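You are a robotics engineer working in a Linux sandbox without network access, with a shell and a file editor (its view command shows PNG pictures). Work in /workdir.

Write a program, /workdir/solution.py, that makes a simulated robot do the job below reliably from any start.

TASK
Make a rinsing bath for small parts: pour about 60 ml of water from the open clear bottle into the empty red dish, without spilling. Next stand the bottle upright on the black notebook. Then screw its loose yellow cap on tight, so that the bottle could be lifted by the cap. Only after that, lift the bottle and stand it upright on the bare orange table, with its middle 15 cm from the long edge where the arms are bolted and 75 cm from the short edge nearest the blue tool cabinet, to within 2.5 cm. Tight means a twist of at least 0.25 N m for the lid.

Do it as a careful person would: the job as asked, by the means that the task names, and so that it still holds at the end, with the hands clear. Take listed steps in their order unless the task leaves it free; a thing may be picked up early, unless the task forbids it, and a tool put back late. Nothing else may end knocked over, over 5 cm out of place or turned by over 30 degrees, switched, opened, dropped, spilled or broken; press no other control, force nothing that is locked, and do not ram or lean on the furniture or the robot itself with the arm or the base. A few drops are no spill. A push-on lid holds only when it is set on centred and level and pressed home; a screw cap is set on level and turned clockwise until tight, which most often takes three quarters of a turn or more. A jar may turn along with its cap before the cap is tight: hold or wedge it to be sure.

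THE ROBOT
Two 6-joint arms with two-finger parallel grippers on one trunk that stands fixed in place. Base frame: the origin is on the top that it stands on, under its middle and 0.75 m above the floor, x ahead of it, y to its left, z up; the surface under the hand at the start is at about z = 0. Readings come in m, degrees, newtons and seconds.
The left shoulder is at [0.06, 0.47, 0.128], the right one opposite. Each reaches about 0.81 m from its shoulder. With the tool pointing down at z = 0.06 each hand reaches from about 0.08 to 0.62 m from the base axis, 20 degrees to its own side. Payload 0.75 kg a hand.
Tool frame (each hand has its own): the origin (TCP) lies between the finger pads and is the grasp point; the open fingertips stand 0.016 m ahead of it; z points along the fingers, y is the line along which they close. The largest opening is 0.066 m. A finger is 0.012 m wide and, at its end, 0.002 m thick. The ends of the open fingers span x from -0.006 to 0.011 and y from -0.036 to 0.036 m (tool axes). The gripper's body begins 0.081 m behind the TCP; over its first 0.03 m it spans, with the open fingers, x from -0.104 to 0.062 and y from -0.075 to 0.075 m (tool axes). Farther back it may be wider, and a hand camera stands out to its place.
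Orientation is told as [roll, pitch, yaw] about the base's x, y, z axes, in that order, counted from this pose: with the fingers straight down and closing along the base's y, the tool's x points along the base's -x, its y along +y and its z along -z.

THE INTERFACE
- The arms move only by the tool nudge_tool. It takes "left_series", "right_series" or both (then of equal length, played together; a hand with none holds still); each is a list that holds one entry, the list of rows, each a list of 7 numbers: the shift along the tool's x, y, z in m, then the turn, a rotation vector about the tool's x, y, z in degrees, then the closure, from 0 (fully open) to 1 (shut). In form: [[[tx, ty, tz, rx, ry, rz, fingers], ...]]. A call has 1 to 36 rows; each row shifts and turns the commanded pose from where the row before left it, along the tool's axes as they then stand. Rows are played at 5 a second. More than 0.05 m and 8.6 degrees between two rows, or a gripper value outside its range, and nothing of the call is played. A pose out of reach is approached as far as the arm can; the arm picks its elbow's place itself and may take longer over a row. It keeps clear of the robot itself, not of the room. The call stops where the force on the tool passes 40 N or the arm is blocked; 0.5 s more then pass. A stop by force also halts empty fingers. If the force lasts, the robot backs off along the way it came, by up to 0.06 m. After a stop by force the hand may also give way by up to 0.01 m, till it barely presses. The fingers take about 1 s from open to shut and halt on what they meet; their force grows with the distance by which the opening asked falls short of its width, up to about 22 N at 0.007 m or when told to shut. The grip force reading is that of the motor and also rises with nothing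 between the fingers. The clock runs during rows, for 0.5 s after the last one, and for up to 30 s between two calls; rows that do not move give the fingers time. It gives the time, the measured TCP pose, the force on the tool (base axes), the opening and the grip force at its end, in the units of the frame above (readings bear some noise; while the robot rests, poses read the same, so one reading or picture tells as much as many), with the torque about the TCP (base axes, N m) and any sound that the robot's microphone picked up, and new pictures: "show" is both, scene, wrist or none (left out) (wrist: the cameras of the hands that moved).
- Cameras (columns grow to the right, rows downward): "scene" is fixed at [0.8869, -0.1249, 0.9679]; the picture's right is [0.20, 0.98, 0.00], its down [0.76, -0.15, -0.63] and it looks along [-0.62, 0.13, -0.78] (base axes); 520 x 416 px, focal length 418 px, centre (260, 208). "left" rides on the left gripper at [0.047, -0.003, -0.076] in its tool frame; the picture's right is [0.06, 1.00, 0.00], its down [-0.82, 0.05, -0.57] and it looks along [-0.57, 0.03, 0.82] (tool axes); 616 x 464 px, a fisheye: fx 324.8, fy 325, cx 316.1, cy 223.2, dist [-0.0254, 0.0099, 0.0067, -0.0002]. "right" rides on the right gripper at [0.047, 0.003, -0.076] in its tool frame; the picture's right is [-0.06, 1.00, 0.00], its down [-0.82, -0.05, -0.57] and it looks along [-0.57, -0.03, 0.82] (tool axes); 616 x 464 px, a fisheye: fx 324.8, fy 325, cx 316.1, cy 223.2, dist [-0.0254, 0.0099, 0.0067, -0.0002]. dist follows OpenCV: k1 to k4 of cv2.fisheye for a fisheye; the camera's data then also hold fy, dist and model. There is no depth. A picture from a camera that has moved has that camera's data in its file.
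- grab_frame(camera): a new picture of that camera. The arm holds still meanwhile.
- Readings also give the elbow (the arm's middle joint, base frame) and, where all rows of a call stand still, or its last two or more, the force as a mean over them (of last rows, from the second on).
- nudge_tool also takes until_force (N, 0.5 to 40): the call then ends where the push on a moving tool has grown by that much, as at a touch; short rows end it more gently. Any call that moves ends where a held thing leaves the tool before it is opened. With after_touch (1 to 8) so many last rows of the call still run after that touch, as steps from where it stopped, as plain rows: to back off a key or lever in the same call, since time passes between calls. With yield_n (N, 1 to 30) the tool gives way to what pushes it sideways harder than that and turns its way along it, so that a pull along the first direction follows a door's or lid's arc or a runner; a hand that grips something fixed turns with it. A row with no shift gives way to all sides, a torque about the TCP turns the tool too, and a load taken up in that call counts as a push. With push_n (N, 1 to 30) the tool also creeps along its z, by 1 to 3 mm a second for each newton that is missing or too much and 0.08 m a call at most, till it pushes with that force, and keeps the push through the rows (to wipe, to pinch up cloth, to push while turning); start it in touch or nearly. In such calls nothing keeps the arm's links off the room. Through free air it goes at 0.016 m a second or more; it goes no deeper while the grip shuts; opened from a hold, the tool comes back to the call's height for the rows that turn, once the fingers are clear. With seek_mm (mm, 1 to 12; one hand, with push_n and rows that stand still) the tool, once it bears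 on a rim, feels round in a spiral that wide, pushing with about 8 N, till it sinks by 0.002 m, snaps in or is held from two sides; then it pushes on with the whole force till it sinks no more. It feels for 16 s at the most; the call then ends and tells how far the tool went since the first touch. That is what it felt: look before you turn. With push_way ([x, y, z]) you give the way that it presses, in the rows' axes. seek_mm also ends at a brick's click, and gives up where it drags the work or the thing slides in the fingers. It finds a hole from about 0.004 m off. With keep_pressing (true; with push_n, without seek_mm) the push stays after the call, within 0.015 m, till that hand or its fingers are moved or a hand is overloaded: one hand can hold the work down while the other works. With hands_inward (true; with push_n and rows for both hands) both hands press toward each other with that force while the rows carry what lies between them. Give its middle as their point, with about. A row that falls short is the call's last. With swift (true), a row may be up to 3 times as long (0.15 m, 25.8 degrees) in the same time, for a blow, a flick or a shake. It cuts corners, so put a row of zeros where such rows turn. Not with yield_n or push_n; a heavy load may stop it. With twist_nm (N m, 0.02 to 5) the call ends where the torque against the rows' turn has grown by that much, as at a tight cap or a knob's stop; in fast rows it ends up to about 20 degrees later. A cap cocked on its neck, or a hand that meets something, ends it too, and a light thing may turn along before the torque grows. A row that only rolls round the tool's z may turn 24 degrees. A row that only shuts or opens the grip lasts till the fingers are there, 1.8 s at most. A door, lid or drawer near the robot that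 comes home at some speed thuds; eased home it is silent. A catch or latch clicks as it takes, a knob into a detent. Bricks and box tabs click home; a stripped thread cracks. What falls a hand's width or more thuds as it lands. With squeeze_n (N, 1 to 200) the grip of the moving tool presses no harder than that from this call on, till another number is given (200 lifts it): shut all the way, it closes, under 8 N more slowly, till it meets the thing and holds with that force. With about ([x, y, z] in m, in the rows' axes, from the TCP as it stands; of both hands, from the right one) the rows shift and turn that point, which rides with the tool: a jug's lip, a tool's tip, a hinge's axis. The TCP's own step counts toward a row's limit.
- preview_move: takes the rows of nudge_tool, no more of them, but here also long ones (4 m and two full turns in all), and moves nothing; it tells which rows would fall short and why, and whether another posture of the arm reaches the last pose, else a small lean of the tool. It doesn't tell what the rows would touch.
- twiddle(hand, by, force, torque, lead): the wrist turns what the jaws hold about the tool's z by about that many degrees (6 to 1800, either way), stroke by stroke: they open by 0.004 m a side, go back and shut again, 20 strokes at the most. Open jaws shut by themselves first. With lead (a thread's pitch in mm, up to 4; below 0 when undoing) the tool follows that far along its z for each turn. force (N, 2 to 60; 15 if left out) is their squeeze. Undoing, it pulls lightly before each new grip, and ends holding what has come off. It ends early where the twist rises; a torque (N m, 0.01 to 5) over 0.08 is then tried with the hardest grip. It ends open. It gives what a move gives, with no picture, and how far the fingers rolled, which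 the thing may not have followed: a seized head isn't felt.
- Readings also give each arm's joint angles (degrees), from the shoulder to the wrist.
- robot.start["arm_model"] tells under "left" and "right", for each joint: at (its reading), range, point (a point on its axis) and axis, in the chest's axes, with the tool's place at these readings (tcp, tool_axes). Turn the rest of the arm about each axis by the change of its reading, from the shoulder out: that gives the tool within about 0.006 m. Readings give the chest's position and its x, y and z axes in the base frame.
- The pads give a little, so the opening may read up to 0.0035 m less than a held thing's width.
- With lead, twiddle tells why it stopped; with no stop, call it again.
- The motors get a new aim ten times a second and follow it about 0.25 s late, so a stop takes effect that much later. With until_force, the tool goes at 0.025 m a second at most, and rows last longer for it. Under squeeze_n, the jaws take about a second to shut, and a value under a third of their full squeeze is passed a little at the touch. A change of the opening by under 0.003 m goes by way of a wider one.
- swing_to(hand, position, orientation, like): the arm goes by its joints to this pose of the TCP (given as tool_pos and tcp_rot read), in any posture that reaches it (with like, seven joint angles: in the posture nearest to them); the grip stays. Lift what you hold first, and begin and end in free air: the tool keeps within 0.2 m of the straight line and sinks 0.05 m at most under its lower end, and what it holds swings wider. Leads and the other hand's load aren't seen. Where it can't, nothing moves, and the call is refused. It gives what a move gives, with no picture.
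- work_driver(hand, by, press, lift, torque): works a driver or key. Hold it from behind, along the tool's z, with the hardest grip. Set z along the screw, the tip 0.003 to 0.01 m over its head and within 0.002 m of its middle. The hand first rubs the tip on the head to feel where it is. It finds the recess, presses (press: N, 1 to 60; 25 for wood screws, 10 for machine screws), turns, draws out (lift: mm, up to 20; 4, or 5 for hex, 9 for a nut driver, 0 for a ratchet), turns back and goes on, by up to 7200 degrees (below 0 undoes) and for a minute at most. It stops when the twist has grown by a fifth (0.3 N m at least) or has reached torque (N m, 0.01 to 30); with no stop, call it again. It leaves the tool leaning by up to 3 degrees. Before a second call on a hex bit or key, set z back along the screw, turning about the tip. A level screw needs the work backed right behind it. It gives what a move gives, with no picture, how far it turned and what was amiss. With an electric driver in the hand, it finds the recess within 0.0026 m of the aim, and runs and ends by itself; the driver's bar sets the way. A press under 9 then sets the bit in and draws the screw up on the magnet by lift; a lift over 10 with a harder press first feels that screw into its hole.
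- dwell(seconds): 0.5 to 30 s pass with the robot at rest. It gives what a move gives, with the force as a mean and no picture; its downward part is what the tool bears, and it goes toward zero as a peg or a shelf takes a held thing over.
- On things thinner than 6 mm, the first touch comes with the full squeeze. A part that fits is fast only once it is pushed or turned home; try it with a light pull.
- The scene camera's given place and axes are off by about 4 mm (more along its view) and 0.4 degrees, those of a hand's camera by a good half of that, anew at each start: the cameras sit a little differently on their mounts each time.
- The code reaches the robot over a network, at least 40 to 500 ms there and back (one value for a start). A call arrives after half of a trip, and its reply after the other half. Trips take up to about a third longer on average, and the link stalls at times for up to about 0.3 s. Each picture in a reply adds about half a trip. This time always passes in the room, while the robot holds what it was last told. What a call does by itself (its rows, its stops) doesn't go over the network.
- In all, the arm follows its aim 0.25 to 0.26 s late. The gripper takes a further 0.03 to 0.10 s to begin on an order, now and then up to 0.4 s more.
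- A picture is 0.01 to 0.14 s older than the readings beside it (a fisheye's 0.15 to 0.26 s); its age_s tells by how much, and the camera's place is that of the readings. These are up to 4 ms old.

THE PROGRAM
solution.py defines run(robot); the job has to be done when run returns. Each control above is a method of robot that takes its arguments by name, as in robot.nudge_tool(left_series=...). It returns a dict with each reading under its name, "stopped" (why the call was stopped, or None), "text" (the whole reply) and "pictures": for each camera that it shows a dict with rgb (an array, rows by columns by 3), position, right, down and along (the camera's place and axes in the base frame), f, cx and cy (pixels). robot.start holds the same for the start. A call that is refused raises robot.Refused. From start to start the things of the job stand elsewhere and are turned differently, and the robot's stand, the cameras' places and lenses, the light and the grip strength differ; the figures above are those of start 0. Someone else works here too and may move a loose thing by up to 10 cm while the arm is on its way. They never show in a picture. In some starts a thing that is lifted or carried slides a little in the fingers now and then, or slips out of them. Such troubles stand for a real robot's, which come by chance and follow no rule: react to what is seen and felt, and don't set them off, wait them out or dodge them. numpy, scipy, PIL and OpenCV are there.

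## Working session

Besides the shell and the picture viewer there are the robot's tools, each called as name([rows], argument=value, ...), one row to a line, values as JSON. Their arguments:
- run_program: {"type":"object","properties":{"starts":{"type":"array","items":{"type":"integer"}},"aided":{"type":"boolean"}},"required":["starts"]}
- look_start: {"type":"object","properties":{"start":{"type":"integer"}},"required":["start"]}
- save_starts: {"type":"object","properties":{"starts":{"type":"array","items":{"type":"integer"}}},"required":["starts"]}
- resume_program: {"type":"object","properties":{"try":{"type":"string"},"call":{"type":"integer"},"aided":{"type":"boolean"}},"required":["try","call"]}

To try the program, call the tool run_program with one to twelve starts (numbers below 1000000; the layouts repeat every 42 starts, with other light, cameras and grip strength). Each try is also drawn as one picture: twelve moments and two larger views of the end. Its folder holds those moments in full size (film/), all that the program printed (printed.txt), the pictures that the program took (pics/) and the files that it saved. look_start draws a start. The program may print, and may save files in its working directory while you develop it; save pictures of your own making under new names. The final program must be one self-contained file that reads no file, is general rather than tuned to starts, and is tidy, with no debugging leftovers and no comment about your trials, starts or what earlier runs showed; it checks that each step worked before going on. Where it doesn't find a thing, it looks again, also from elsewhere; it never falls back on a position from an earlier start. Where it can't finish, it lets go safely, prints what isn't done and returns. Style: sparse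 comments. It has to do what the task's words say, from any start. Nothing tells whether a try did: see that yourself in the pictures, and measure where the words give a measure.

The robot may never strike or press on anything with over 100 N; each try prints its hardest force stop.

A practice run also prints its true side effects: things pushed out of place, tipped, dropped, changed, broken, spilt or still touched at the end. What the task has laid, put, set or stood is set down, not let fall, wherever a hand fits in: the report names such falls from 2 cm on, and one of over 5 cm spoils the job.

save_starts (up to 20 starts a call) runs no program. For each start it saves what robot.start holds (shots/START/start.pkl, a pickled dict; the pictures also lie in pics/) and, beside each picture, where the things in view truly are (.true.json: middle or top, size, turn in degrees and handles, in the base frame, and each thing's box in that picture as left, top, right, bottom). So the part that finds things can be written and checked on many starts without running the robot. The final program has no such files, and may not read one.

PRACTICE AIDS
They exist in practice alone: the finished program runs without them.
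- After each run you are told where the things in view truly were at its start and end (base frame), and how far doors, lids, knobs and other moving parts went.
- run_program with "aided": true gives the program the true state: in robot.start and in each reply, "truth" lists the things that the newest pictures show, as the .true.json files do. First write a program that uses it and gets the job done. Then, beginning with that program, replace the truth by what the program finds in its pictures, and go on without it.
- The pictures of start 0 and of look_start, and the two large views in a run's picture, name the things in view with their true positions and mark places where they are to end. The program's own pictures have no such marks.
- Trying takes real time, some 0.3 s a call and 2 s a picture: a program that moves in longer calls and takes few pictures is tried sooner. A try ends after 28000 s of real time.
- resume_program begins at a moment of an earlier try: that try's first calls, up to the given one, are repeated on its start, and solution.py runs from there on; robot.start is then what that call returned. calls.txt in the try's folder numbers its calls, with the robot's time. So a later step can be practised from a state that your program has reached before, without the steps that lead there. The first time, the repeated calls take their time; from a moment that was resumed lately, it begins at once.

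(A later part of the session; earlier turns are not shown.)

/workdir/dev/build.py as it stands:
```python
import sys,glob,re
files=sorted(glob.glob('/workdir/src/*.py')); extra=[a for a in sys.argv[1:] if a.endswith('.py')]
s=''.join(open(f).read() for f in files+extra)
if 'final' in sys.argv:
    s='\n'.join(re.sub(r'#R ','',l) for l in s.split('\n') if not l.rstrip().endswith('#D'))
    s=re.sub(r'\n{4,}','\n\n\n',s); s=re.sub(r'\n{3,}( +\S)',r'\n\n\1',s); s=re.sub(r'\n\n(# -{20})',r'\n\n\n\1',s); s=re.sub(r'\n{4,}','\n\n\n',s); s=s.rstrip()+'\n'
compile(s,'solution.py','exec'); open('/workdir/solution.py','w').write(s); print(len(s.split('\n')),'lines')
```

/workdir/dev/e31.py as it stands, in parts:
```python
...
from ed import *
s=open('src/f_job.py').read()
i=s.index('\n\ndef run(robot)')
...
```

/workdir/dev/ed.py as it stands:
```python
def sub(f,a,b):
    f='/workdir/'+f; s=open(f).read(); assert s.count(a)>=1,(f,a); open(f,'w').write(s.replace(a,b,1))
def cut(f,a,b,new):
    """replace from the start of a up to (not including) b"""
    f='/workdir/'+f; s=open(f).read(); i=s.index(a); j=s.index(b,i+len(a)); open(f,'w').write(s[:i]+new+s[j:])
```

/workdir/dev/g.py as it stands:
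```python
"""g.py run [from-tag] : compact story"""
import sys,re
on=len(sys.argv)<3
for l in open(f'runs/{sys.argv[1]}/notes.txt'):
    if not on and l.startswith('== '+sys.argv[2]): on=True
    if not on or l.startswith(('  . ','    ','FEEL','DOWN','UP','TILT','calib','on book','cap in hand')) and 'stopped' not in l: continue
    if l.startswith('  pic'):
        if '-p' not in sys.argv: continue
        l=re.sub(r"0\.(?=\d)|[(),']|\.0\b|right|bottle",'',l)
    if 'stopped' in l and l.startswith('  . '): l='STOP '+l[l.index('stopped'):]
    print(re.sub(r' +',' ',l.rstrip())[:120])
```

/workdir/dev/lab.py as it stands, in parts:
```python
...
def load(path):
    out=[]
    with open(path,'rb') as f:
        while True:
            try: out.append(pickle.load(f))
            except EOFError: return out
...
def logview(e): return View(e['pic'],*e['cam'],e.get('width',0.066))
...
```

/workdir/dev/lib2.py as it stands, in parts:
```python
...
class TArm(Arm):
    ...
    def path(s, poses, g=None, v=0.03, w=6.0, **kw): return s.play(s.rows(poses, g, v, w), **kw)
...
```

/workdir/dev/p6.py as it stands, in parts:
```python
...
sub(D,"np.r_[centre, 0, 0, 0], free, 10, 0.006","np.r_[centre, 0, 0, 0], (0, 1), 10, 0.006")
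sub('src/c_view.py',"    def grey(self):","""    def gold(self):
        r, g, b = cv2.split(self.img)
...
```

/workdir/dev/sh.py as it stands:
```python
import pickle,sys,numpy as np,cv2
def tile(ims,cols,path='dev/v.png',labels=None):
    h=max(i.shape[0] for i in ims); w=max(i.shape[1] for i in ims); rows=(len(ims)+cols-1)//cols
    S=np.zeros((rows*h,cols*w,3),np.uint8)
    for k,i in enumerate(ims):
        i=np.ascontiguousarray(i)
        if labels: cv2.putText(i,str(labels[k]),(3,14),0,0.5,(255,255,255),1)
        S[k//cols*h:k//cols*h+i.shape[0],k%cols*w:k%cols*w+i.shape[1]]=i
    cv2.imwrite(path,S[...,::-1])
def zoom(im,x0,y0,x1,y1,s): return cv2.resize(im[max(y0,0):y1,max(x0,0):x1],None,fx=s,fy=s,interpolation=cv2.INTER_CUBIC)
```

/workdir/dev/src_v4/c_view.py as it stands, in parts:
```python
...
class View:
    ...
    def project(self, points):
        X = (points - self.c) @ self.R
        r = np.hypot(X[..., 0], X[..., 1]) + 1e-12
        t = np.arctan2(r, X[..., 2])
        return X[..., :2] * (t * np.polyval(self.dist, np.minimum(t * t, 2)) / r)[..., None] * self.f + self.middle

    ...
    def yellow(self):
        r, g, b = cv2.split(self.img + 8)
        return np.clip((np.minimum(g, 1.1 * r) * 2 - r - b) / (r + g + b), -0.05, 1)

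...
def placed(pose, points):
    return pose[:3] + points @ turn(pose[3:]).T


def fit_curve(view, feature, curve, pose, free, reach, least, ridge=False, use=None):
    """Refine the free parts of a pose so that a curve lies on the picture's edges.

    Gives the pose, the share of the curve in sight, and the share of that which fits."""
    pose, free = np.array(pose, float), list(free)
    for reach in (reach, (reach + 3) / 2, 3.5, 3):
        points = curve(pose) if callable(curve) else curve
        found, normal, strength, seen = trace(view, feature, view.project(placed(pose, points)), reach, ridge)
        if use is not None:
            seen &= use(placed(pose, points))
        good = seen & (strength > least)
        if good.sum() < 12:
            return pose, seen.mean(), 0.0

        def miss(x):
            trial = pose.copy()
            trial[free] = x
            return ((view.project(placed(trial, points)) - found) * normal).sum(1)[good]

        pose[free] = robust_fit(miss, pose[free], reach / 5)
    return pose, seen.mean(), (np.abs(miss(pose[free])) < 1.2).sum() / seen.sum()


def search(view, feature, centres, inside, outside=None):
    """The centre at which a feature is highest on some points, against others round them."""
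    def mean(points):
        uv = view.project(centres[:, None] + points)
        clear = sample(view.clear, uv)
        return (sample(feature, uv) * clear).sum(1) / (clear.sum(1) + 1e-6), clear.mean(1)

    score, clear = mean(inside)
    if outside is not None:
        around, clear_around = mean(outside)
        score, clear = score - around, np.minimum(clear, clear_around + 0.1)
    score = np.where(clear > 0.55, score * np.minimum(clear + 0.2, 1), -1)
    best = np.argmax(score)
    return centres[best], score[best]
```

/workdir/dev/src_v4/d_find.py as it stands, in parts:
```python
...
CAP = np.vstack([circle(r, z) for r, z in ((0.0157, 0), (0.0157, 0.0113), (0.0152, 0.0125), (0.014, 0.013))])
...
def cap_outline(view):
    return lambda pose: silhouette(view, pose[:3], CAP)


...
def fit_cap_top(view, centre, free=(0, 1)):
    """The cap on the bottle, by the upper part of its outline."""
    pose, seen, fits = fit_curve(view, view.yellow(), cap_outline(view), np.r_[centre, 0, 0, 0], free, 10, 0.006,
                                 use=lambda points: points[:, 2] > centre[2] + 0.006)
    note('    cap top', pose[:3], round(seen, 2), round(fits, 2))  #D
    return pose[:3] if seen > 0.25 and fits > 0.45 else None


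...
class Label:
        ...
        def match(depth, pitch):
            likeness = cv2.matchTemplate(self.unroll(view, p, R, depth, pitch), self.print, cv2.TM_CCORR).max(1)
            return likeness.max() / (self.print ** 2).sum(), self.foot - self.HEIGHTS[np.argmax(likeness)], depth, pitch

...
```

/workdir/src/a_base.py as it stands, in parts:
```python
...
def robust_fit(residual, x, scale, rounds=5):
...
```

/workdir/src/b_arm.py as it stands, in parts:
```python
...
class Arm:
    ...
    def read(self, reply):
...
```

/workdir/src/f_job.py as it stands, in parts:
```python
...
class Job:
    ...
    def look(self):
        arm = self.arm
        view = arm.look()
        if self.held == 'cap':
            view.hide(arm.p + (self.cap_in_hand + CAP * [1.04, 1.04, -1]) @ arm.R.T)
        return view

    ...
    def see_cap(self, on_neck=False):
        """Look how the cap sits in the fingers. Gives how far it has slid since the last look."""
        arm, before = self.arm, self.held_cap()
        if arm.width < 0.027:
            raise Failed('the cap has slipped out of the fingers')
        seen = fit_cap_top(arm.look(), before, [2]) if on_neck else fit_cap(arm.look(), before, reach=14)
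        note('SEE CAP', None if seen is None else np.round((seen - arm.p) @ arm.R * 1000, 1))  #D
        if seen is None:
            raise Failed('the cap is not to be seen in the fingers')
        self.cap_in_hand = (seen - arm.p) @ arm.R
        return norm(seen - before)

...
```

run_program(starts=[14,15,17,18,19,21], aided=true)

```text
start 14: the program ran to its end; ended at 421 s after 294 calls; force stops 0; side effects: none; picture: runs/038_start14/film.png
truly, at the start (base frame, m): water bottle middle [0.016, -0.162, 0.107], turned -5.0 degrees; red parts dish middle [0.18, -0.307, 0.023], turned -90.0 degrees; notebook middle [0.354, -0.34, 0.013], turned 43.0 degrees; table front strip top [-0.01, 0.2, 0.0], turned -90.0 degrees; front port wheel middle [0.405, 0.426, 0.144], turned to -0.0 degrees (shut 0.0, open 360.0); mouse cord middle [0.337, 0.5, 0.006]; mouse scroll wheel middle [0.315, 0.294, 0.025], turned to 0.0 degrees (shut 0.0, open 360.0); rear port wheel middle [0.354, -0.04, 0.178], turned to -0.0 degrees (shut 0.0, open 360.0); computer mouse middle [0.307, 0.263, 0.019], turned -106.0 degrees; small cutting mat middle [0.44, -0.226, 0.005], turned -89.0 degrees; lid middle [0.03, -0.25, 0.007], turned -90.0 degrees; pliers middle [0.24, -0.628, 0.008], turned -10.0 degrees; pendant reverse key middle [0.256, 0.791, 0.033], slid to -0.0 (shut 0.0, open 0.002); spool half middle [0.481, 0.235, 0.015], turned -90.0 degrees
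truly, at the end (base frame, m): water bottle middle [0.001, -0.197, 0.107], turned -88.0 degrees; red parts dish middle [0.18, -0.307, 0.023], turned -90.0 degrees; notebook middle [0.355, -0.34, 0.013], turned 43.0 degrees; table front strip top [-0.01, 0.2, 0.0], turned -90.0 degrees; front port wheel middle [0.405, 0.426, 0.144], turned to -0.0 degrees (shut 0.0, open 360.0); lid middle [0.001, -0.197, 0.21], turned 93.0 degrees; mouse cord middle [0.337, 0.5, 0.006]; mouse scroll wheel middle [0.315, 0.294, 0.025], turned to 0.0 degrees (shut 0.0, open 360.0); rear port wheel middle [0.354, -0.04, 0.178], turned to -0.0 degrees (shut 0.0, open 360.0); computer mouse middle [0.307, 0.263, 0.019], turned -106.0 degrees; small cutting mat middle [0.44, -0.226, 0.005], turned -89.0 degrees; pliers middle [0.24, -0.628, 0.008], turned -10.0 degrees; spool half middle [0.481, 0.235, 0.015], turned -90.0 degrees
truly, parts that move: front port wheel turns from 0 (shut) to 360 (open) degrees: -0 at the start, -0 to -0 on the way, -0 at the end; mouse scroll wheel turns from 0 (shut) to 360 (open) degrees: 0 at the start, 0 to 0 on the way, 0 at the end; rear port wheel turns from 0 (shut) to 360 (open) degrees: -0 at the start, -0 to -0 on the way, -0 at the end; pendant reverse key slides from 0 (shut) to 2 (open) mm: -0 at the start, -0 to -0 on the way, -0 at the end; red stop button slides from 0 (shut) to 6 (open) mm: 0 at the start, 0 to 0 on the way, 0 at the end
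ok 62 -18 0.415

start 15: the program ran to its end; ended at 459 s after 330 calls; force stops 0; side effects: none; picture: runs/038_start15/film.png
truly, at the start (base frame, m): water bottle middle [0.056, -0.183, 0.107], turned -171.0 degrees; red parts dish middle [0.23, -0.358, 0.023], turned -90.0 degrees; notebook middle [0.434, -0.368, 0.013], turned 43.0 degrees; table front strip top [0.04, 0.15, 0.0], turned -90.0 degrees; front port wheel middle [0.455, 0.376, 0.144], turned to -0.0 degrees (shut 0.0, open 360.0); mouse cord middle [0.387, 0.45, 0.006]; rear port wheel middle [0.404, -0.09, 0.178], turned to -0.0 degrees (shut 0.0, open 360.0); mouse scroll wheel middle [0.365, 0.244, 0.025], turned to 0.0 degrees (shut 0.0, open 360.0); pendant reverse key middle [0.306, 0.741, 0.033], slid to -0.0 (shut 0.0, open 0.002); lid middle [0.08, -0.3, 0.007], turned -90.0 degrees; computer mouse middle [0.357, 0.213, 0.019], turned -106.0 degrees; pendant power knob middle [0.259, 0.764, 0.037], turned to 0.0 degrees (shut 0.0, open 90.0); pendant spin key middle [0.302, 0.77, 0.033], slid to -0.0 (shut 0.0, open 0.002); radio pendant middle [0.327, 0.774, 0.015], turned -82.0 degrees; pendant forward key middle [0.298, 0.8, 0.033], slid to -0.0 (shut 0.0, open 0.002); small cutting mat middle [0.49, -0.276, 0.005], turned -89.0 degrees
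truly, at the end (base frame, m): water bottle middle [0.048, -0.261, 0.107], turned 110.0 degrees; red parts dish middle [0.23, -0.357, 0.023], turned -90.0 degrees; notebook middle [0.434, -0.368, 0.013], turned 43.0 degrees; table front strip top [0.04, 0.15, 0.0], turned -90.0 degrees; front port wheel middle [0.455, 0.376, 0.144], turned to -0.0 degrees (shut 0.0, open 360.0); lid middle [0.048, -0.261, 0.21], turned 106.0 degrees; mouse cord middle [0.387, 0.45, 0.006]; rear port wheel middle [0.404, -0.09, 0.178], turned to -0.0 degrees (shut 0.0, open 360.0); green wire spool middle [0.572, 0.375, 0.056], turned -90.0 degrees; computer mouse middle [0.357, 0.213, 0.019], turned -106.0 degrees; radio pendant middle [0.327, 0.774, 0.015], turned -82.0 degrees; small cutting mat middle [0.49, -0.276, 0.005], turned -89.0 degrees
truly, parts that move: front port wheel turns from 0 (shut) to 360 (open) degrees: -0 at the start, -0 to -0 on the way, -0 at the end; rear port wheel turns from 0 (shut) to 360 (open) degrees: -0 at the start, -0 to -0 on the way, -0 at the end; mouse scroll wheel turns from 0 (shut) to 360 (open) degrees: 0 at the start, 0 to 0 on the way, 0 at the end; pendant reverse key slides from 0 (shut) to 2 (open) mm: -0 at the start, -0 to -0 on the way, -0 at the end; pendant power knob turns from 0 (shut) to 90 (open) degrees: 0 at the start, 0 to 0 on the way, 0 at the end; pendant spin key slides from 0 (shut) to 2 (open) mm: -0 at the start, -0 to -0 on the way, -0 at the end; pendant forward key slides from 0 (shut) to 2 (open) mm: -0 at the start, -0 to -0 on the way, -0 at the end; red stop button slides from 0 (shut) to 6 (open) mm: 0 at the start, 0 to 0 on the way, 0 at the end
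ok 61 -18 0.4

start 17: the program ran to its end; ended at 570 s after 308 calls; force stops 0; side effects: none; picture: runs/038_start17/film.png
truly, at the start (base frame, m): water bottle middle [0.137, -0.12, 0.107], turned -21.0 degrees; red parts dish middle [0.23, -0.358, 0.023], turned -90.0 degrees; notebook middle [0.447, -0.344, 0.013], turned -97.0 degrees; table front strip top [0.04, 0.15, 0.0], turned -90.0 degrees; front port wheel middle [0.455, 0.376, 0.144], turned to -0.0 degrees (shut 0.0, open 360.0); mouse cord middle [0.387, 0.45, 0.006]; pliers middle [0.289, -0.678, 0.008], turned -10.0 degrees; mouse scroll wheel middle [0.365, 0.244, 0.025], turned to 0.0 degrees (shut 0.0, open 360.0); pendant reverse key middle [0.306, 0.741, 0.033], slid to -0.0 (shut 0.0, open 0.002); computer mouse middle [0.357, 0.213, 0.019], turned -106.0 degrees; marker pen middle [0.27, -0.755, 0.009], turned -6.0 degrees; pendant power knob middle [0.259, 0.764, 0.037], turned to 0.0 degrees (shut 0.0, open 90.0); small cutting mat middle [0.49, -0.276, 0.005], turned -89.0 degrees; pendant spin key middle [0.302, 0.77, 0.033], slid to -0.0 (shut 0.0, open 0.002); rear port wheel middle [0.404, -0.09, 0.178], turned to -0.0 degrees (shut 0.0, open 360.0); radio pendant middle [0.327, 0.774, 0.015], turned -82.0 degrees
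truly, at the end (base frame, m): water bottle middle [0.047, -0.252, 0.107], turned -78.0 degrees; red parts dish middle [0.23, -0.357, 0.023], turned -90.0 degrees; notebook middle [0.447, -0.344, 0.013], turned -97.0 degrees; table front strip top [0.04, 0.15, 0.0], turned -90.0 degrees; front port wheel middle [0.455, 0.376, 0.144], turned to -0.0 degrees (shut 0.0, open 360.0); mouse cord middle [0.387, 0.45, 0.006]; lid middle [0.047, -0.252, 0.21], turned 92.0 degrees; mouse scroll wheel middle [0.365, 0.244, 0.025], turned to 0.0 degrees (shut 0.0, open 360.0); pliers middle [0.289, -0.678, 0.008], turned -10.0 degrees; small cutting mat middle [0.49, -0.276, 0.005], turned -89.0 degrees; computer mouse middle [0.357, 0.213, 0.019], turned -106.0 degrees; rear port wheel middle [0.404, -0.09, 0.178], turned to -0.0 degrees (shut 0.0, open 360.0); marker pen middle [0.27, -0.755, 0.009], turned -6.0 degrees
truly, parts that move: front port wheel turns from 0 (shut) to 360 (open) degrees: -0 at the start, -0 to -0 on the way, -0 at the end; mouse scroll wheel turns from 0 (shut) to 360 (open) degrees: 0 at the start, 0 to 0 on the way, 0 at the end; pendant reverse key slides from 0 (shut) to 2 (open) mm: -0 at the start, -0 to -0 on the way, -0 at the end; pendant power knob turns from 0 (shut) to 90 (open) degrees: 0 at the start, 0 to 0 on the way, 0 at the end; pendant spin key slides from 0 (shut) to 2 (open) mm: -0 at the start, -0 to -0 on the way, -0 at the end; rear port wheel turns from 0 (shut) to 360 (open) degrees: -0 at the start, -0 to -0 on the way, -0 at the end; pendant forward key slides from 0 (shut) to 2 (open) mm: -0 at the start, -0 to -0 on the way, -0 at the end; drill chuck turns from 0 (shut) to 360 (open) degrees: -0 at the start, -0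 to -0 on the way, -0 at the end
* screw the cap is not to be seen in the fingers
ok 58 -18 0.345

start 18: the program ran to its end; ended at 581 s after 414 calls; force stops 0; side effects: none; picture: runs/038_start18/film.png
truly, at the start (base frame, m): water bottle middle [0.048, -0.128, 0.107], turned -82.0 degrees; red parts dish middle [0.18, -0.308, 0.023], turned -90.0 degrees; notebook middle [0.38, -0.338, 0.013], turned 59.0 degrees; table front strip top [-0.01, 0.2, 0.0], turned -90.0 degrees; front port wheel middle [0.405, 0.426, 0.144], turned to -0.0 degrees (shut 0.0, open 360.0); mouse cord middle [0.337, 0.5, 0.006]; mouse scroll wheel middle [0.316, 0.294, 0.025], turned to 0.0 degrees (shut 0.0, open 360.0); computer mouse middle [0.307, 0.263, 0.019], turned -106.0 degrees; small cutting mat middle [0.44, -0.226, 0.005], turned -89.0 degrees; rear port wheel middle [0.354, -0.04, 0.178], turned to -0.0 degrees (shut 0.0, open 360.0); pliers middle [0.239, -0.628, 0.008], turned -10.0 degrees; short cross screwdriver middle [0.646, -0.477, 0.017], turned -3.0 degrees; medium flat screwdriver middle [0.659, -0.507, 0.017], turned -3.0 degrees; spool half middle [0.481, 0.235, 0.015], turned -90.0 degrees; pendant reverse key middle [0.256, 0.791, 0.033], slid to -0.0 (shut 0.0, open 0.002); large cutting mat middle [0.575, -0.209, 0.002], turned -89.0 degrees
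truly, at the end (base frame, m): water bottle middle [-0.007, -0.197, 0.107], turned -166.0 degrees; red parts dish middle [0.18, -0.307, 0.023], turned -90.0 degrees; notebook middle [0.38, -0.338, 0.013], turned 59.0 degrees; table front strip top [-0.01, 0.2, 0.0], turned -90.0 degrees; front port wheel middle [0.405, 0.426, 0.144], turned to -0.0 degrees (shut 0.0, open 360.0); mouse cord middle [0.337, 0.5, 0.006]; small cutting mat middle [0.44, -0.226, 0.005], turned -89.0 degrees; computer mouse middle [0.307, 0.263, 0.019], turned -106.0 degrees; rear port wheel middle [0.354, -0.04, 0.178], turned to -0.0 degrees (shut 0.0, open 360.0); pliers middle [0.239, -0.628, 0.008], turned -10.0 degrees; lid middle [-0.007, -0.197, 0.21], turned 81.0 degrees; short cross screwdriver middle [0.646, -0.477, 0.017], turned -3.0 degrees; medium flat screwdriver middle [0.659, -0.507, 0.017], turned -3.0 degrees; spool half middle [0.481, 0.235, 0.015], turned -90.0 degrees; large cutting mat middle [0.575, -0.209, 0.002], turned -89.0 degrees; battery pack middle [0.42, -0.72, 0.024], turned -80.0 degrees
truly, parts that move: front port wheel turns from 0 (shut) to 360 (open) degrees: -0 at the start, -0 to -0 on the way, -0 at the end; mouse scroll wheel turns from 0 (shut) to 360 (open) degrees: 0 at the start, 0 to 0 on the way, 0 at the end; rear port wheel turns from 0 (shut) to 360 (open) degrees: -0 at the start, -0 to -0 on the way, -0 at the end; pendant reverse key slides from 0 (shut) to 2 (open) mm: -0 at the start, -0 to -0 on the way, -0 at the end
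* locate cap the bottle is not at its place
ok 59 -18 0.345

start 19: the program ran to its end; ended at 1110 s after 831 calls; force stops 0; side effects: none; picture: runs/038_start19/film.png
truly, at the start (base frame, m): water bottle middle [0.03, -0.136, 0.107], turned 58.0 degrees; red parts dish middle [0.237, -0.363, 0.023], turned 86.0 degrees; notebook middle [0.408, -0.241, 0.013], turned 69.0 degrees; table front strip top [0.04, 0.2, 0.0], turned -90.0 degrees; front port wheel middle [0.455, 0.426, 0.144], turned to -0.0 degrees (shut 0.0, open 360.0); mouse cord middle [0.387, 0.5, 0.006]; mouse scroll wheel middle [0.366, 0.294, 0.025], turned to 0.0 degrees (shut 0.0, open 360.0); computer mouse middle [0.357, 0.263, 0.019], turned -106.0 degrees; rear port wheel middle [0.404, -0.04, 0.178], turned to -0.0 degrees (shut 0.0, open 360.0); green wire spool middle [0.572, 0.425, 0.056], turned -90.0 degrees; lid middle [0.08, -0.25, 0.007], turned -90.0 degrees; small cutting mat middle [0.49, -0.226, 0.005], turned -89.0 degrees; pliers middle [0.289, -0.628, 0.008], turned -10.0 degrees; pendant reverse key middle [0.306, 0.791, 0.033], slid to -0.0 (shut 0.0, open 0.002)
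truly, at the end (base frame, m): water bottle middle [0.412, -0.254, 0.125], turned -3.0 degrees; red parts dish middle [0.237, -0.363, 0.023], turned 86.0 degrees; notebook middle [0.408, -0.241, 0.013], turned 69.0 degrees; table front strip top [0.04, 0.2, 0.0], turned -90.0 degrees; front port wheel middle [0.455, 0.426, 0.144], turned to -0.0 degrees (shut 0.0, open 360.0); lid middle [0.098, -0.253, 0.007], turned -93.0 degrees; mouse cord middle [0.387, 0.5, 0.006]; computer mouse middle [0.357, 0.263, 0.019], turned -106.0 degrees; green wire spool middle [0.572, 0.425, 0.056], turned -90.0 degrees; rear port wheel middle [0.404, -0.04, 0.178], turned to -0.0 degrees (shut 0.0, open 360.0)
truly, parts that move: front port wheel turns from 0 (shut) to 360 (open) degrees: -0 at the start, -0 to -0 on the way, -0 at the end; mouse scroll wheel turns from 0 (shut) to 360 (open) degrees: 0 at the start, 0 to 0 on the way, 0 at the end; rear port wheel turns from 0 (shut) to 360 (open) degrees: -0 at the start, -0 to -0 on the way, -0 at the end; pendant reverse key slides from 0 (shut) to 2 (open) mm: -0 at the start, -0 to -0 on the way, -0 at the end
* screw the cap is not to be seen in the fingers
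* screw the cap is not to be seen in the fingers
* screw the cap is not to be seen in the fingers
* screw the cap is not to be seen in the fingers
* screw the cap is not to be seen in the fingers
* screw the cap is not to be seen in the fingers
Not done: screw the cap on tight; stand the bottle at its place on the table (the cap is not to be seen in the fingers).

start 21: the program ran to its end; ended at 474 s after 312 calls; force stops 0; side effects: none; picture: runs/038_start21/film.png
truly, at the start (base frame, m): water bottle middle [0.128, -0.108, 0.107], turned -29.0 degrees; red parts dish middle [0.262, -0.302, 0.023], turned 41.0 degrees; notebook middle [0.465, -0.299, 0.013], turned 76.0 degrees; table front strip top [0.04, 0.15, 0.0], turned -90.0 degrees; front port wheel middle [0.455, 0.376, 0.144], turned to -0.0 degrees (shut 0.0, open 360.0); mouse cord middle [0.387, 0.45, 0.006]; rear port wheel middle [0.404, -0.09, 0.178], turned to -0.0 degrees (shut 0.0, open 360.0); mouse scroll wheel middle [0.365, 0.244, 0.025], turned to 0.0 degrees (shut 0.0, open 360.0); lid middle [0.08, -0.3, 0.007], turned -90.0 degrees; pendant reverse key middle [0.306, 0.741, 0.033], slid to -0.0 (shut 0.0, open 0.002); small cutting mat middle [0.49, -0.276, 0.005], turned -89.0 degrees; computer mouse middle [0.357, 0.213, 0.019], turned -106.0 degrees; pliers middle [0.289, -0.678, 0.008], turned -10.0 degrees; pendant power knob middle [0.259, 0.764, 0.037], turned to 0.0 degrees (shut 0.0, open 90.0); pendant spin key middle [0.302, 0.77, 0.033], slid to -0.0 (shut 0.0, open 0.002); radio pendant middle [0.327, 0.774, 0.015], turned -82.0 degrees
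truly, at the end (base frame, m): water bottle middle [0.049, -0.256, 0.107], turned -104.0 degrees; red parts dish middle [0.262, -0.302, 0.023], turned 41.0 degrees; notebook middle [0.466, -0.298, 0.013], turned 76.0 degrees; table front strip top [0.04, 0.15, 0.0], turned -90.0 degrees; front port wheel middle [0.455, 0.376, 0.144], turned to -0.0 degrees (shut 0.0, open 360.0); lid middle [0.049, -0.256, 0.21], turned 93.0 degrees; mouse cord middle [0.387, 0.45, 0.006]; rear port wheel middle [0.404, -0.09, 0.178], turned to -0.0 degrees (shut 0.0, open 360.0); pendant reverse key middle [0.306, 0.741, 0.033], slid to -0.0 (shut 0.0, open 0.002); small cutting mat middle [0.49, -0.276, 0.005], turned -89.0 degrees; computer mouse middle [0.357, 0.213, 0.019], turned -106.0 degrees; pliers middle [0.289, -0.678, 0.008], turned -10.0 degrees; radio pendant middle [0.327, 0.774, 0.015], turned -82.0 degrees
truly, parts that move: front port wheel turns from 0 (shut) to 360 (open) degrees: -0 at the start, -0 to -0 on the way, -0 at the end; rear port wheel turns from 0 (shut) to 360 (open) degrees: -0 at the start, -0 to -0 on the way, -0 at the end; mouse scroll wheel turns from 0 (shut) to 360 (open) degrees: 0 at the start, 0 to 0 on the way, 0 at the end; pendant reverse key slides from 0 (shut) to 2 (open) mm: -0 at the start, -0 to -0 on the way, -0 at the end; pendant power knob turns from 0 (shut) to 90 (open) degrees: 0 at the start, 0 to 0 on the way, 0 at the end; pendant spin key slides from 0 (shut) to 2 (open) mm: -0 at the start, -0 to -0 on the way, -0 at the end; pendant forward key slides from 0 (shut) to 2 (open) mm: -0 at the start, -0 to -0 on the way, -0 at the end; battery isolator knob turns from 0 (shut) to 90 (open) degrees: 90 at the start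, 90 to 90 on the way, 90 at the end
ok 59 -18 0.345
```

```bash
cd /workdir; python dev/g.py 038_start19 "seat" -p | head -24; grep -n "cap top" runs/038_start19/notes.txt | head; grep -B2 -A3 "cap top" runs/038_start17/notes.txt | grep -v "^  \. " | cut -c1-150 | head -30; cat dev/pics.py | head -40
```

```text
== seat cap
 pic 49 [418 -243 125] -4 0 lid [416 -244 301] 138 1
SEE CAP [ 1.7 -0.3 16.7]
 pic 50 [418 -243 125] -4 0 lid [416 -244 301] 138 1
 pic 51 [418 -243 125] -4 0 lid [416 -241 275] 138 1
 pic 52 [418 -243 125] -4 0 lid [415 -245 275] -102 0
 pic 53 [418 -243 125] -4 0 lid [417 -243 275] 18 1
pinpoint [ 0.4177 -0.2402 0.2218 -0.0005 -0.0002] [0.0004]
== on neck
 pic 54 [418 -243 125] -4 0 lid [417 -243 275] 18 1
SEE CAP [ 1.5 -0.6 16.3]
 pic 55 [418 -243 125] -4 0 lid [419 -244 241] 18 0
== screw
 pic 56 [42 -244 125] -6 0 lid [42 -244 232] 14 0
SEE CAP None
FAILED the cap is not to be seen in the fingers
 pic 57 [42 -244 125] -6 0 lid [42 -244 232] 14 0
== recover
== locate notebook
 pic 58 [42 -244 125] -6 0 lid [083 -252 007] -90 0
== locate bottle
 pic 59 [42 -244 125] -6 0 lid [083 -252 007] -90 0
== locate cap
 pic 60 [42 -244 125] -6 0 lid [083 -252 007] -90 0
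454:    cap top [ 0.4184 -0.2401  0.2271] 0.4 0.28
637:    cap top [ 0.42   -0.2404  0.228 ] 0.36 0.35
822:    cap top [ 0.4212 -0.2409  0.2268] 0.36 0.31
1006:    cap top [ 0.4195 -0.2437  0.2272] 0.39 0.29
1185:    cap top [ 0.4161 -0.2455  0.2271] 0.35 0.36
1360:    cap top [ 0.4144 -0.2483  0.2267] 0.35 0.4
    short [ 0.1 -0.7]
  pic 55 right ('bottle', [0.448, -0.34, 0.125], -82.0, 0) ('lid', [0.448, -0.34, 0.232], 0.0, 1)
    cap top [ 0.4508 -0.3531  0.2251] 0.32 0.74
SEE CAP [-1.1 -0.5 16.7]
    short [-0.3 -6.5]
--
    short [ 1.4 -2.9]
  pic 56 right ('bottle', [0.45, -0.341, 0.125], -127.0, 0) ('lid', [0.45, -0.341, 0.229], 52.0, 0)
    cap top [ 0.4526 -0.3535  0.2219] 0.29 0.38
SEE CAP None
FAILED the cap is not to be seen in the fingers
  pic 57 right ('bottle', [0.45, -0.34, 0.125], -127.0, 0) ('lid', [0.45, -0.341, 0.229], 52.0, 0)
--
  pic 59 right ('bottle', [0.45, -0.34, 0.125], -127.0, 0) ('lid', [0.45, -0.34, 0.229], 52.0, 0)
    cap search [ 0.4518 -0.3551  0.2251] 0.1
    cap top [ 0.4487 -0.3552  0.2251] 0.5 0.81
on book [0.0018 0.0003 0.0026]
on book [0.0018 0.0003 0.0026]
== tighten
--
  pic 60 right ('bottle', [0.45, -0.34, 0.125], -127.0, 0) ('lid', [0.45, -0.34, 0.229], 52.0, 0)
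    cap search [ 0.4517 -0.3522  0.2251] 0.08
    cap top [ 0.4512 -0.3553  0.2251] 0.6 0.7
--
  pic 61 right ('bottle', [0.45, -0.34, 0.125], -127.0, 0) ('lid', [0.45, -0.34, 0.229], 52.0, 0)
    cap search [ 0.4512 -0.3523  0.2251] 0.1
    cap top [ 0.4511 -0.3552  0.2251] 0.6 0.6
DOWN
--
  pic 64 right ('bottle', [0.45, -0.342, 0.125], -150.0, 0) ('lid', [0.45, -0.342, 0.229], 20.0, 0)
"""pics.py run_dir(s) -t tag -i idx,idx -s scale -c cols -z x0,y0,x1,y1"""
from lab import *
import argparse
P=argparse.ArgumentParser(); P.add_argument('dirs',nargs='+'); P.add_argument('-t'); P.add_argument('-i'); P.add_argument('-s',type=float,default=0.5); P.add_argument('-c',type=int,default=4); P.add_argument('-z'); P.add_argument('--side'); A=P.parse_args()
ims=[];lb=[]
for d in A.dirs:
    L=list(enumerate(load(f'runs/{d}/log.pkl')))
    if A.t: L=[e for e in L if e[1]['tag'] in A.t.split(',')]
    if A.side: L=[e for e in L if e[1]['side']==A.side]
    if A.i: L=[L[int(i)] for i in A.i.split(',') if -len(L)<=int(i)<len(L)]
    for i,e in L:
        z=[int(x) for x in A.z.split(',')] if A.z else [0,0,616,464]
        ims.append(zoom(e['pic']['rgb'],*z,A.s)); lb.append(f"{d.split('start')[1]}:{i} {e['tag']}")
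tile(ims,A.c,labels=lb)
```

```bash
cd /workdir; python dev/pics.py 038_start19 038_start17 038_start14 038_start15 -t screw -i=0,1 -s 2 -c 4 -z 220,100,400,260; cat dev/lab.py
```

```text
import pickle,sys,glob,numpy as np,cv2,time
sys.path.insert(0,'/workdir/dev')
from sh import tile,zoom
exec(''.join(open(f).read() for f in sorted(glob.glob('/workdir/src/*.py'))))
def picR(pic): return Rotation.from_matrix(np.array([pic['right'],pic['down'],pic['along']],float).T).as_matrix()
def rawview(pic,op=True): return View(pic,np.array(pic['position'],float),picR(pic))
def oldview(e,op=True):
    pic=e['pic']; d=e['d']; p=np.array(d['right_tool_pos']); R=Rotation.from_euler('xyz',d['right_tcp_rot'],degrees=True).as_matrix()@np.diag([-1.,1,-1])
    return View(pic,e['p']+e['R']@(R.T@(np.array(pic['position'])-p)),e['R']@R.T@picR(pic),d['right_width'])
def draw(v,curves,s=3,pad=15):
    uv=np.vstack([v.project(c) for c in curves]); x0,y0=np.maximum(uv.min(0).astype(int)-pad,0); x1,y1=uv.max(0).astype(int)+pad
    im=zoom(v.img.astype(np.uint8),x0,y0,x1,y1,s)
    for k,c in enumerate(curves):
        for p in (v.project(c)-[x0,y0]+0.5)*s-0.5: cv2.circle(im,(int(round(p[0])),int(round(p[1]))),1,[(0,255,0),(0,255,255),(255,255,255),(255,0,255)][k%4],-1)
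    return im
def load(path):
    out=[]
    with open(path,'rb') as f:
        while True:
            try: out.append(pickle.load(f))
            except EOFError: return out
def note(*a):
    if VERB: print(*a)
VERB=False
import lab as _lab
def verbose(v=True):
    global VERB; VERB=v
class Fake:
    def __init__(s,start): s.start=start
def start_of(n): return pickle.load(open(f'/workdir/shots/{n}/start.pkl','rb'))
def logview(e): return View(e['pic'],*e['cam'],e.get('width',0.066))
def truth_of(L): return {t['name']:t for e in L for t in (e['truth'] or [])}
```

View /workdir/dev/v.png

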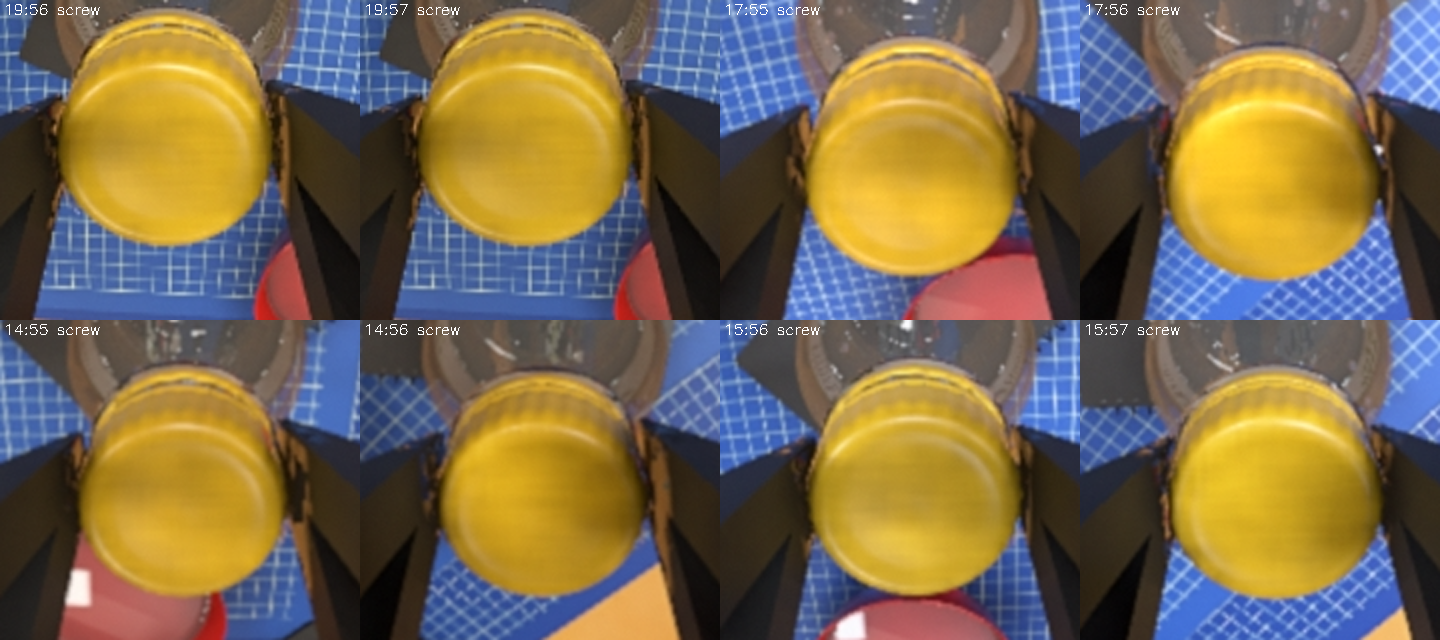

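```bash
cd /workdir; cat > dev/e32.py <<'EOF'
import sys; sys.path.insert(0,'dev')
from ed import *
sub('src/c_view.py','''    """Refine the free parts of a pose so that a curve lies on the picture's edges.
''','''    """Refine the free parts of a pose (indices, or directions) so that a curve lies on the picture's edges.
''')
sub('src/c_view.py',"    pose, free = np.array(pose, float), list(free)\n","    free = np.eye(6)[list(free)] if np.ndim(free) == 1 else np.c_[free, 0 * free]\n")
cut('src/c_view.py','        def miss(x):','\n\ndef search','''        def miss(trial):
            return ((view.project(placed(trial, points)) - found) * normal).sum(1)[good]

        pose = pose + robust_fit(lambda x: miss(pose + x @ free), np.zeros(len(free)), reach / 5) @ free
    return pose, seen.mean(), (np.abs(miss(pose)) < 1.2).sum() / seen.sum()
''')
sub('src/f_job.py',"fit_cap_top(arm.look(), before, [2])","fit_cap_top(arm.look(), before, arm.R.T[1:])")
EOF
python dev/e32.py; cat > dev/a12.py <<'EOF'
from lab import *
import re
for d in sorted(glob.glob('runs/03[3-9]*')+glob.glob('runs/04*')):
    try: L=load(d+'/log.pkl')
    except Exception: continue
    lines=open(d+'/notes.txt').read().split('\n'); last=None; cin={}
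    for l in lines:
        m=re.match(r'SEE CAP \[(.*)\]',l)
        if m: last=np.array(m[1].split(),float)/1000
        m=re.match(r'  pic (\d+)',l)
        if m: cin[int(m[1])]=last
    out=[]
    for i,e in enumerate(L):
        if e['tag']!='screw' or cin.get(i) is None: continue
        v=logview(e); before=e['p']+e['R']@cin[i]
        T={t['name']:t for t in e['truth'] or []}
        pose,seen,fits=fit_curve(v,v.yellow(),cap_outline(v),np.r_[before,0,0,0],e['R'].T[1:],10,0.006,use=lambda points: points[:, 2] > before[2] + 0.006)
        out.append(f"{i}: z {pose[2]*1000:.1f} true {T['lid']['centre'][2]*1000:.0f} d {np.round((pose[:3]-before)@e['R']*1000,1)[1:]} {seen:.2f} {fits:.2f}")
    print(d[5:],*out[:4],sep='\n   ')
EOF
python dev/a12.py
```

```text
033_start10
   62: z 226.0 true 232 d [-0.  -0.1] 0.42 1.00
   63: z 226.8 true 229 d [ 0.1 -0.3] 0.40 0.83
033_start11
   90: z 228.2 true 232 d [ 0.2 -0.3] 0.39 1.00
   91: z 229.3 true 229 d [ 0.4 -0.1] 0.39 0.79
033_start12
   76: z 225.2 true 237 d [ 0.2 -0.3] 0.39 0.82
   77: z 223.5 true 235 d [ 0.1 -0.4] 0.39 0.82
   78: z 232.2 true 235 d [-0.2  0.1] 0.36 1.00
033_start3
   57: z 225.1 true 232 d [ 0.  -0.2] 0.36 0.96
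   58: z 226.4 true 229 d [-0. -0.] 0.31 0.91
033_start8
033_start9
   62: z 225.9 true 232 d [ 0.1 -0.3] 0.35 1.00
   63: z 226.8 true 229 d [0.4 0. ] 0.36 0.85
034_start9
035_start9
036_start12
   18: z 228.6 true 234 d [0.  0.3] 0.38 0.89
   19: z 224.3 true 231 d [-0.2  2. ] 0.38 1.00
037_start12
   9: z 225.8 true 232 d [0.1 0.5] 0.38 1.00
   10: z 223.3 true 229 d [-0.1  0.2] 0.38 0.96
038_start14
   55: z 228.0 true 232 d [ 0.2 -0.2] 0.31 1.00
   56: z 224.6 true 229 d [0.4 0.4] 0.31 1.00
038_start15
   56: z 229.0 true 232 d [ 0.1 -0.7] 0.31 0.95
   57: z 224.4 true 229 d [-0.3 -0.5] 0.33 1.00
038_start17
   55: z 225.5 true 232 d [ 0.2 -0.3] 0.32 0.96
   56: z 221.9 true 229 d [ 0.6 -0.7] 0.32 1.00
   57: z 221.9 true 229 d [ 0.6 -0.7] 0.32 1.00
038_start18
   58: z 227.7 true 232 d [ 0.2 -0.1] 0.32 0.96
   59: z 223.7 true 229 d [0.1 0.1] 0.31 1.00
038_start19
   56: z 226.9 true 232 d [ 0. -0.] 0.32 0.96
   57: z 226.9 true 232 d [ 0. -0.] 0.32 0.96
   77: z 227.1 true 232 d [ 0.1 -0.2] 0.32 0.87
   78: z 227.1 true 232 d [ 0.1 -0.2] 0.32 0.87
038_start21
   56: z 225.4 true 232 d [0. 0.] 0.39 1.00
   57: z 221.6 true 229 d [-0.3  0.2] 0.40 1.00
```

```bash
cd /workdir; for s in 14 15 17 18 19 21; do echo "-- $s"; grep -h "^goal\|^END\|^TWIST\|^HEIGHT\|^VOLUME\|^TIP\|^LEVEL\|^moved" runs/038_start$s/notes.txt | tr -s ' ' | tr '\n' ';' | sed 's/VOLUME //g' | cut -c1-600; echo; done; python dev/g.py 038_start18 carry -p | head -30
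```

```text
-- 14
goal [ 0.0038 -0.2006 0. ];moved dish [ 0. -0.002 0.001 -0.221 -0.124 0. ];0.0;0.0;0.0;15.7;40.2;50.0;61.8;moved notebook [ 0.001 -0.002 0. 0. 0. -0.261];TIP 0.017977424324815743;HEIGHT [ 2.4 -2.8 0.2] 3.2 0.1;TWIST -18 [0.36, 0.4, 0.38, 0.45] ;END [0.0024 0.0025 0. ] [ 0.0038 -0.2006 0. ];

-- 15
goal [ 0.0453 -0.2554 0. ];moved dish [-0.001 0.005 -0.001 0.382 0.077 0. ];0.0;0.0;0.0;0.0;18.0;44.7;60.5;moved notebook [-0. 0.004 0. 0. 0. -0.289];TIP 0.01635013729503951;HEIGHT [ 7.1 -0.8 -2.1] 4.9 0.14;TWIST -18 [0.36, 0.4, 0.4, 0.4] ;END [-0.0019 0.0002 0. ] [ 0.0453 -0.2554 0. ];

-- 17
goal [ 0.0523 -0.2537 0. ];moved dish [ 0. -0. 0. -0.015 0.105 0. ];0.0;0.0;0.0;17.8;48.7;51.3;57.6;moved notebook [-0. -0.001 0. 0. 0. -0.155];TIP 0.016200443212657588;TWIST -18 [0.3, 0.31, 0.35, 0.34] ;END [-0.0006 -0.0022 0. ] [ 0.0523 -0.2537 0. ];

-- 18
goal [-0.0073 -0.2019 0. ];moved dish [ 0.001 -0. 0.001 -0.331 -0.185 0. ];0.0;0.0;0.0;0.0;28.2;52.6;59.3;moved notebook [-0.001 0.001 0. 0. 0. -0.189];TIP 0.016586253991097234;HEIGHT [ 1.4 -0.3 0.3] 3.8 0.16;TWIST -18 [0.33, 0.32, 0.36, 0.33] ;END [ 0.0111 -0.0057 0. ] [-0.0073 -0.2019 0. ];END [-0.0042 0.0054 0. ] [-0.0073 -0.2019 0. ];

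-- 19
goal [ 0.0488 -0.2 0. ];moved dish [-0.001 0.001 0.001 0.104 0.092 0. ];0.0;0.0;0.0;21.3;44.9;55.9;56.9;moved notebook [ 0.003 0. 0. 0. 0. -0.026];TIP 0.015661262078204098;TIP 0.015962049077717828;TIP 0.01580952749490364;TIP 0.015799527774357534;TIP 0.015813401235587277;TIP 0.015420408476196613;

-- 21
goal [ 0.0476 -0.2529 0. ];moved dish [-0.002 0. -0.002 0.024 0.108 0. ];0.0;0.0;0.0;0.0;42.6;51.6;58.7;moved notebook [-0.002 0.001 0. 0. 0. -0.726];TIP 0.016061560815872535;HEIGHT [1.9 0.3 0.8] 3.4 0.07;TWIST -18 [0.35, 0.34, 0.32, 0.35] ;END [ 0.0027 -0.0035 0. ] [ 0.0476 -0.2529 0. ];

== carry
 pic 71 [004 -213 19] -154 2 lid [003 -21 294] 94 2
 pic 72 [004 -209 146] -154 0 lid [004 -209 25] 94 0
== locate cap
 pic 73 [009 -208 107] -167 0 lid [009 -208 21] 81 0
END [ 0.0111 -0.0057 0. ] [-0.0073 -0.2019 0. ]
FAILED the bottle is not at its place
 pic 74 [009 -208 107] -167 0 lid [009 -208 21] 81 0
== recover
== locate cap
 pic 75 [009 -208 107] -167 0 lid [009 -208 21] 81 0
== take bottle
 pic 76 [009 -208 107] -167 0 lid [009 -208 21] 81 0
 pic 77 [009 -208 107] -167 0 lid [009 -208 21] 81 0
 pic 78 [007 -21 107] -166 0 lid [007 -21 21] 81 0
 pic 79 [005 -214 127] -166 2 lid [006 -21 23] 82 2
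 pic 80 [006 -212 19] -166 3 lid [007 -207 293] 82 3
== carry
 pic 81 [-012 -206 193] -163 1 lid [-013 -203 297] 85 1
 pic 82 [-009 -199 145] -163 1 lid [-008 -198 249] 84 1
== locate cap
 pic 83 [-007 -197 107] -166 0 lid [-007 -197 21] 81 0
END [-0.0042 0.0054 0. ] [-0.0073 -0.2019 0. ]
```

```bash
cd /workdir; python dev/build.py; python -c "import solution"; cat > dev/s.py <<'EOF'
"""s.py prefix : one-line summary per start"""
import sys,glob,re,numpy as np
for d in sorted(glob.glob(f'runs/{sys.argv[1]}_*'),key=lambda s:int(s.split('start')[1])):
    t=open(d+'/notes.txt').read()
    f=lambda k:re.findall(r'^'+k+r' ?(.*)$',t,re.M)
    v=[float(x) for x in f('VOLUME')]
    g=[np.round(np.array(x.strip('[] ').split()[:2],float)*1000).astype(int) for x in f('goal')]
    print(d[5:],'goal',*g,'vol',[x for x in v if x][-4:],'run',[x.split(']')[1].strip() for x in f('HEIGHT')],'lev',len(f('LEVEL')),'feel',len(f('FEEL')),'tw',[re.sub(r'0\.|,','',x)[:45].strip() for x in f('TWIST')],'stops',t.count('stopped in row'))
EOF
python dev/s.py 038
```

```text
1360 lines
038_start14 goal [   4 -201] vol [15.7, 40.2, 50.0, 61.8] run ['3.2 0.1'] lev 0 feel 13 tw ['-18 [36 4 38 45]'] stops 0
038_start15 goal [  45 -255] vol [18.0, 44.7, 60.5] run ['4.9 0.14'] lev 0 feel 27 tw ['-18 [36 4 4 4]'] stops 0
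038_start17 goal [  52 -254] vol [17.8, 48.7, 51.3, 57.6] run [] lev 0 feel 14 tw ['-18 [3 31 35 34]'] stops 0
038_start18 goal [  -7 -202] vol [28.2, 52.6, 59.3] run ['3.8 0.16'] lev 0 feel 30 tw ['-18 [33 32 36 33]'] stops 0
038_start19 goal [  49 -200] vol [21.3, 44.9, 55.9, 56.9] run [] lev 0 feel 79 tw [] stops 0
038_start21 goal [  48 -253] vol [42.6, 51.6, 58.7] run ['3.4 0.07'] lev 0 feel 14 tw ['-18 [35 34 32 35]'] stops 0
```

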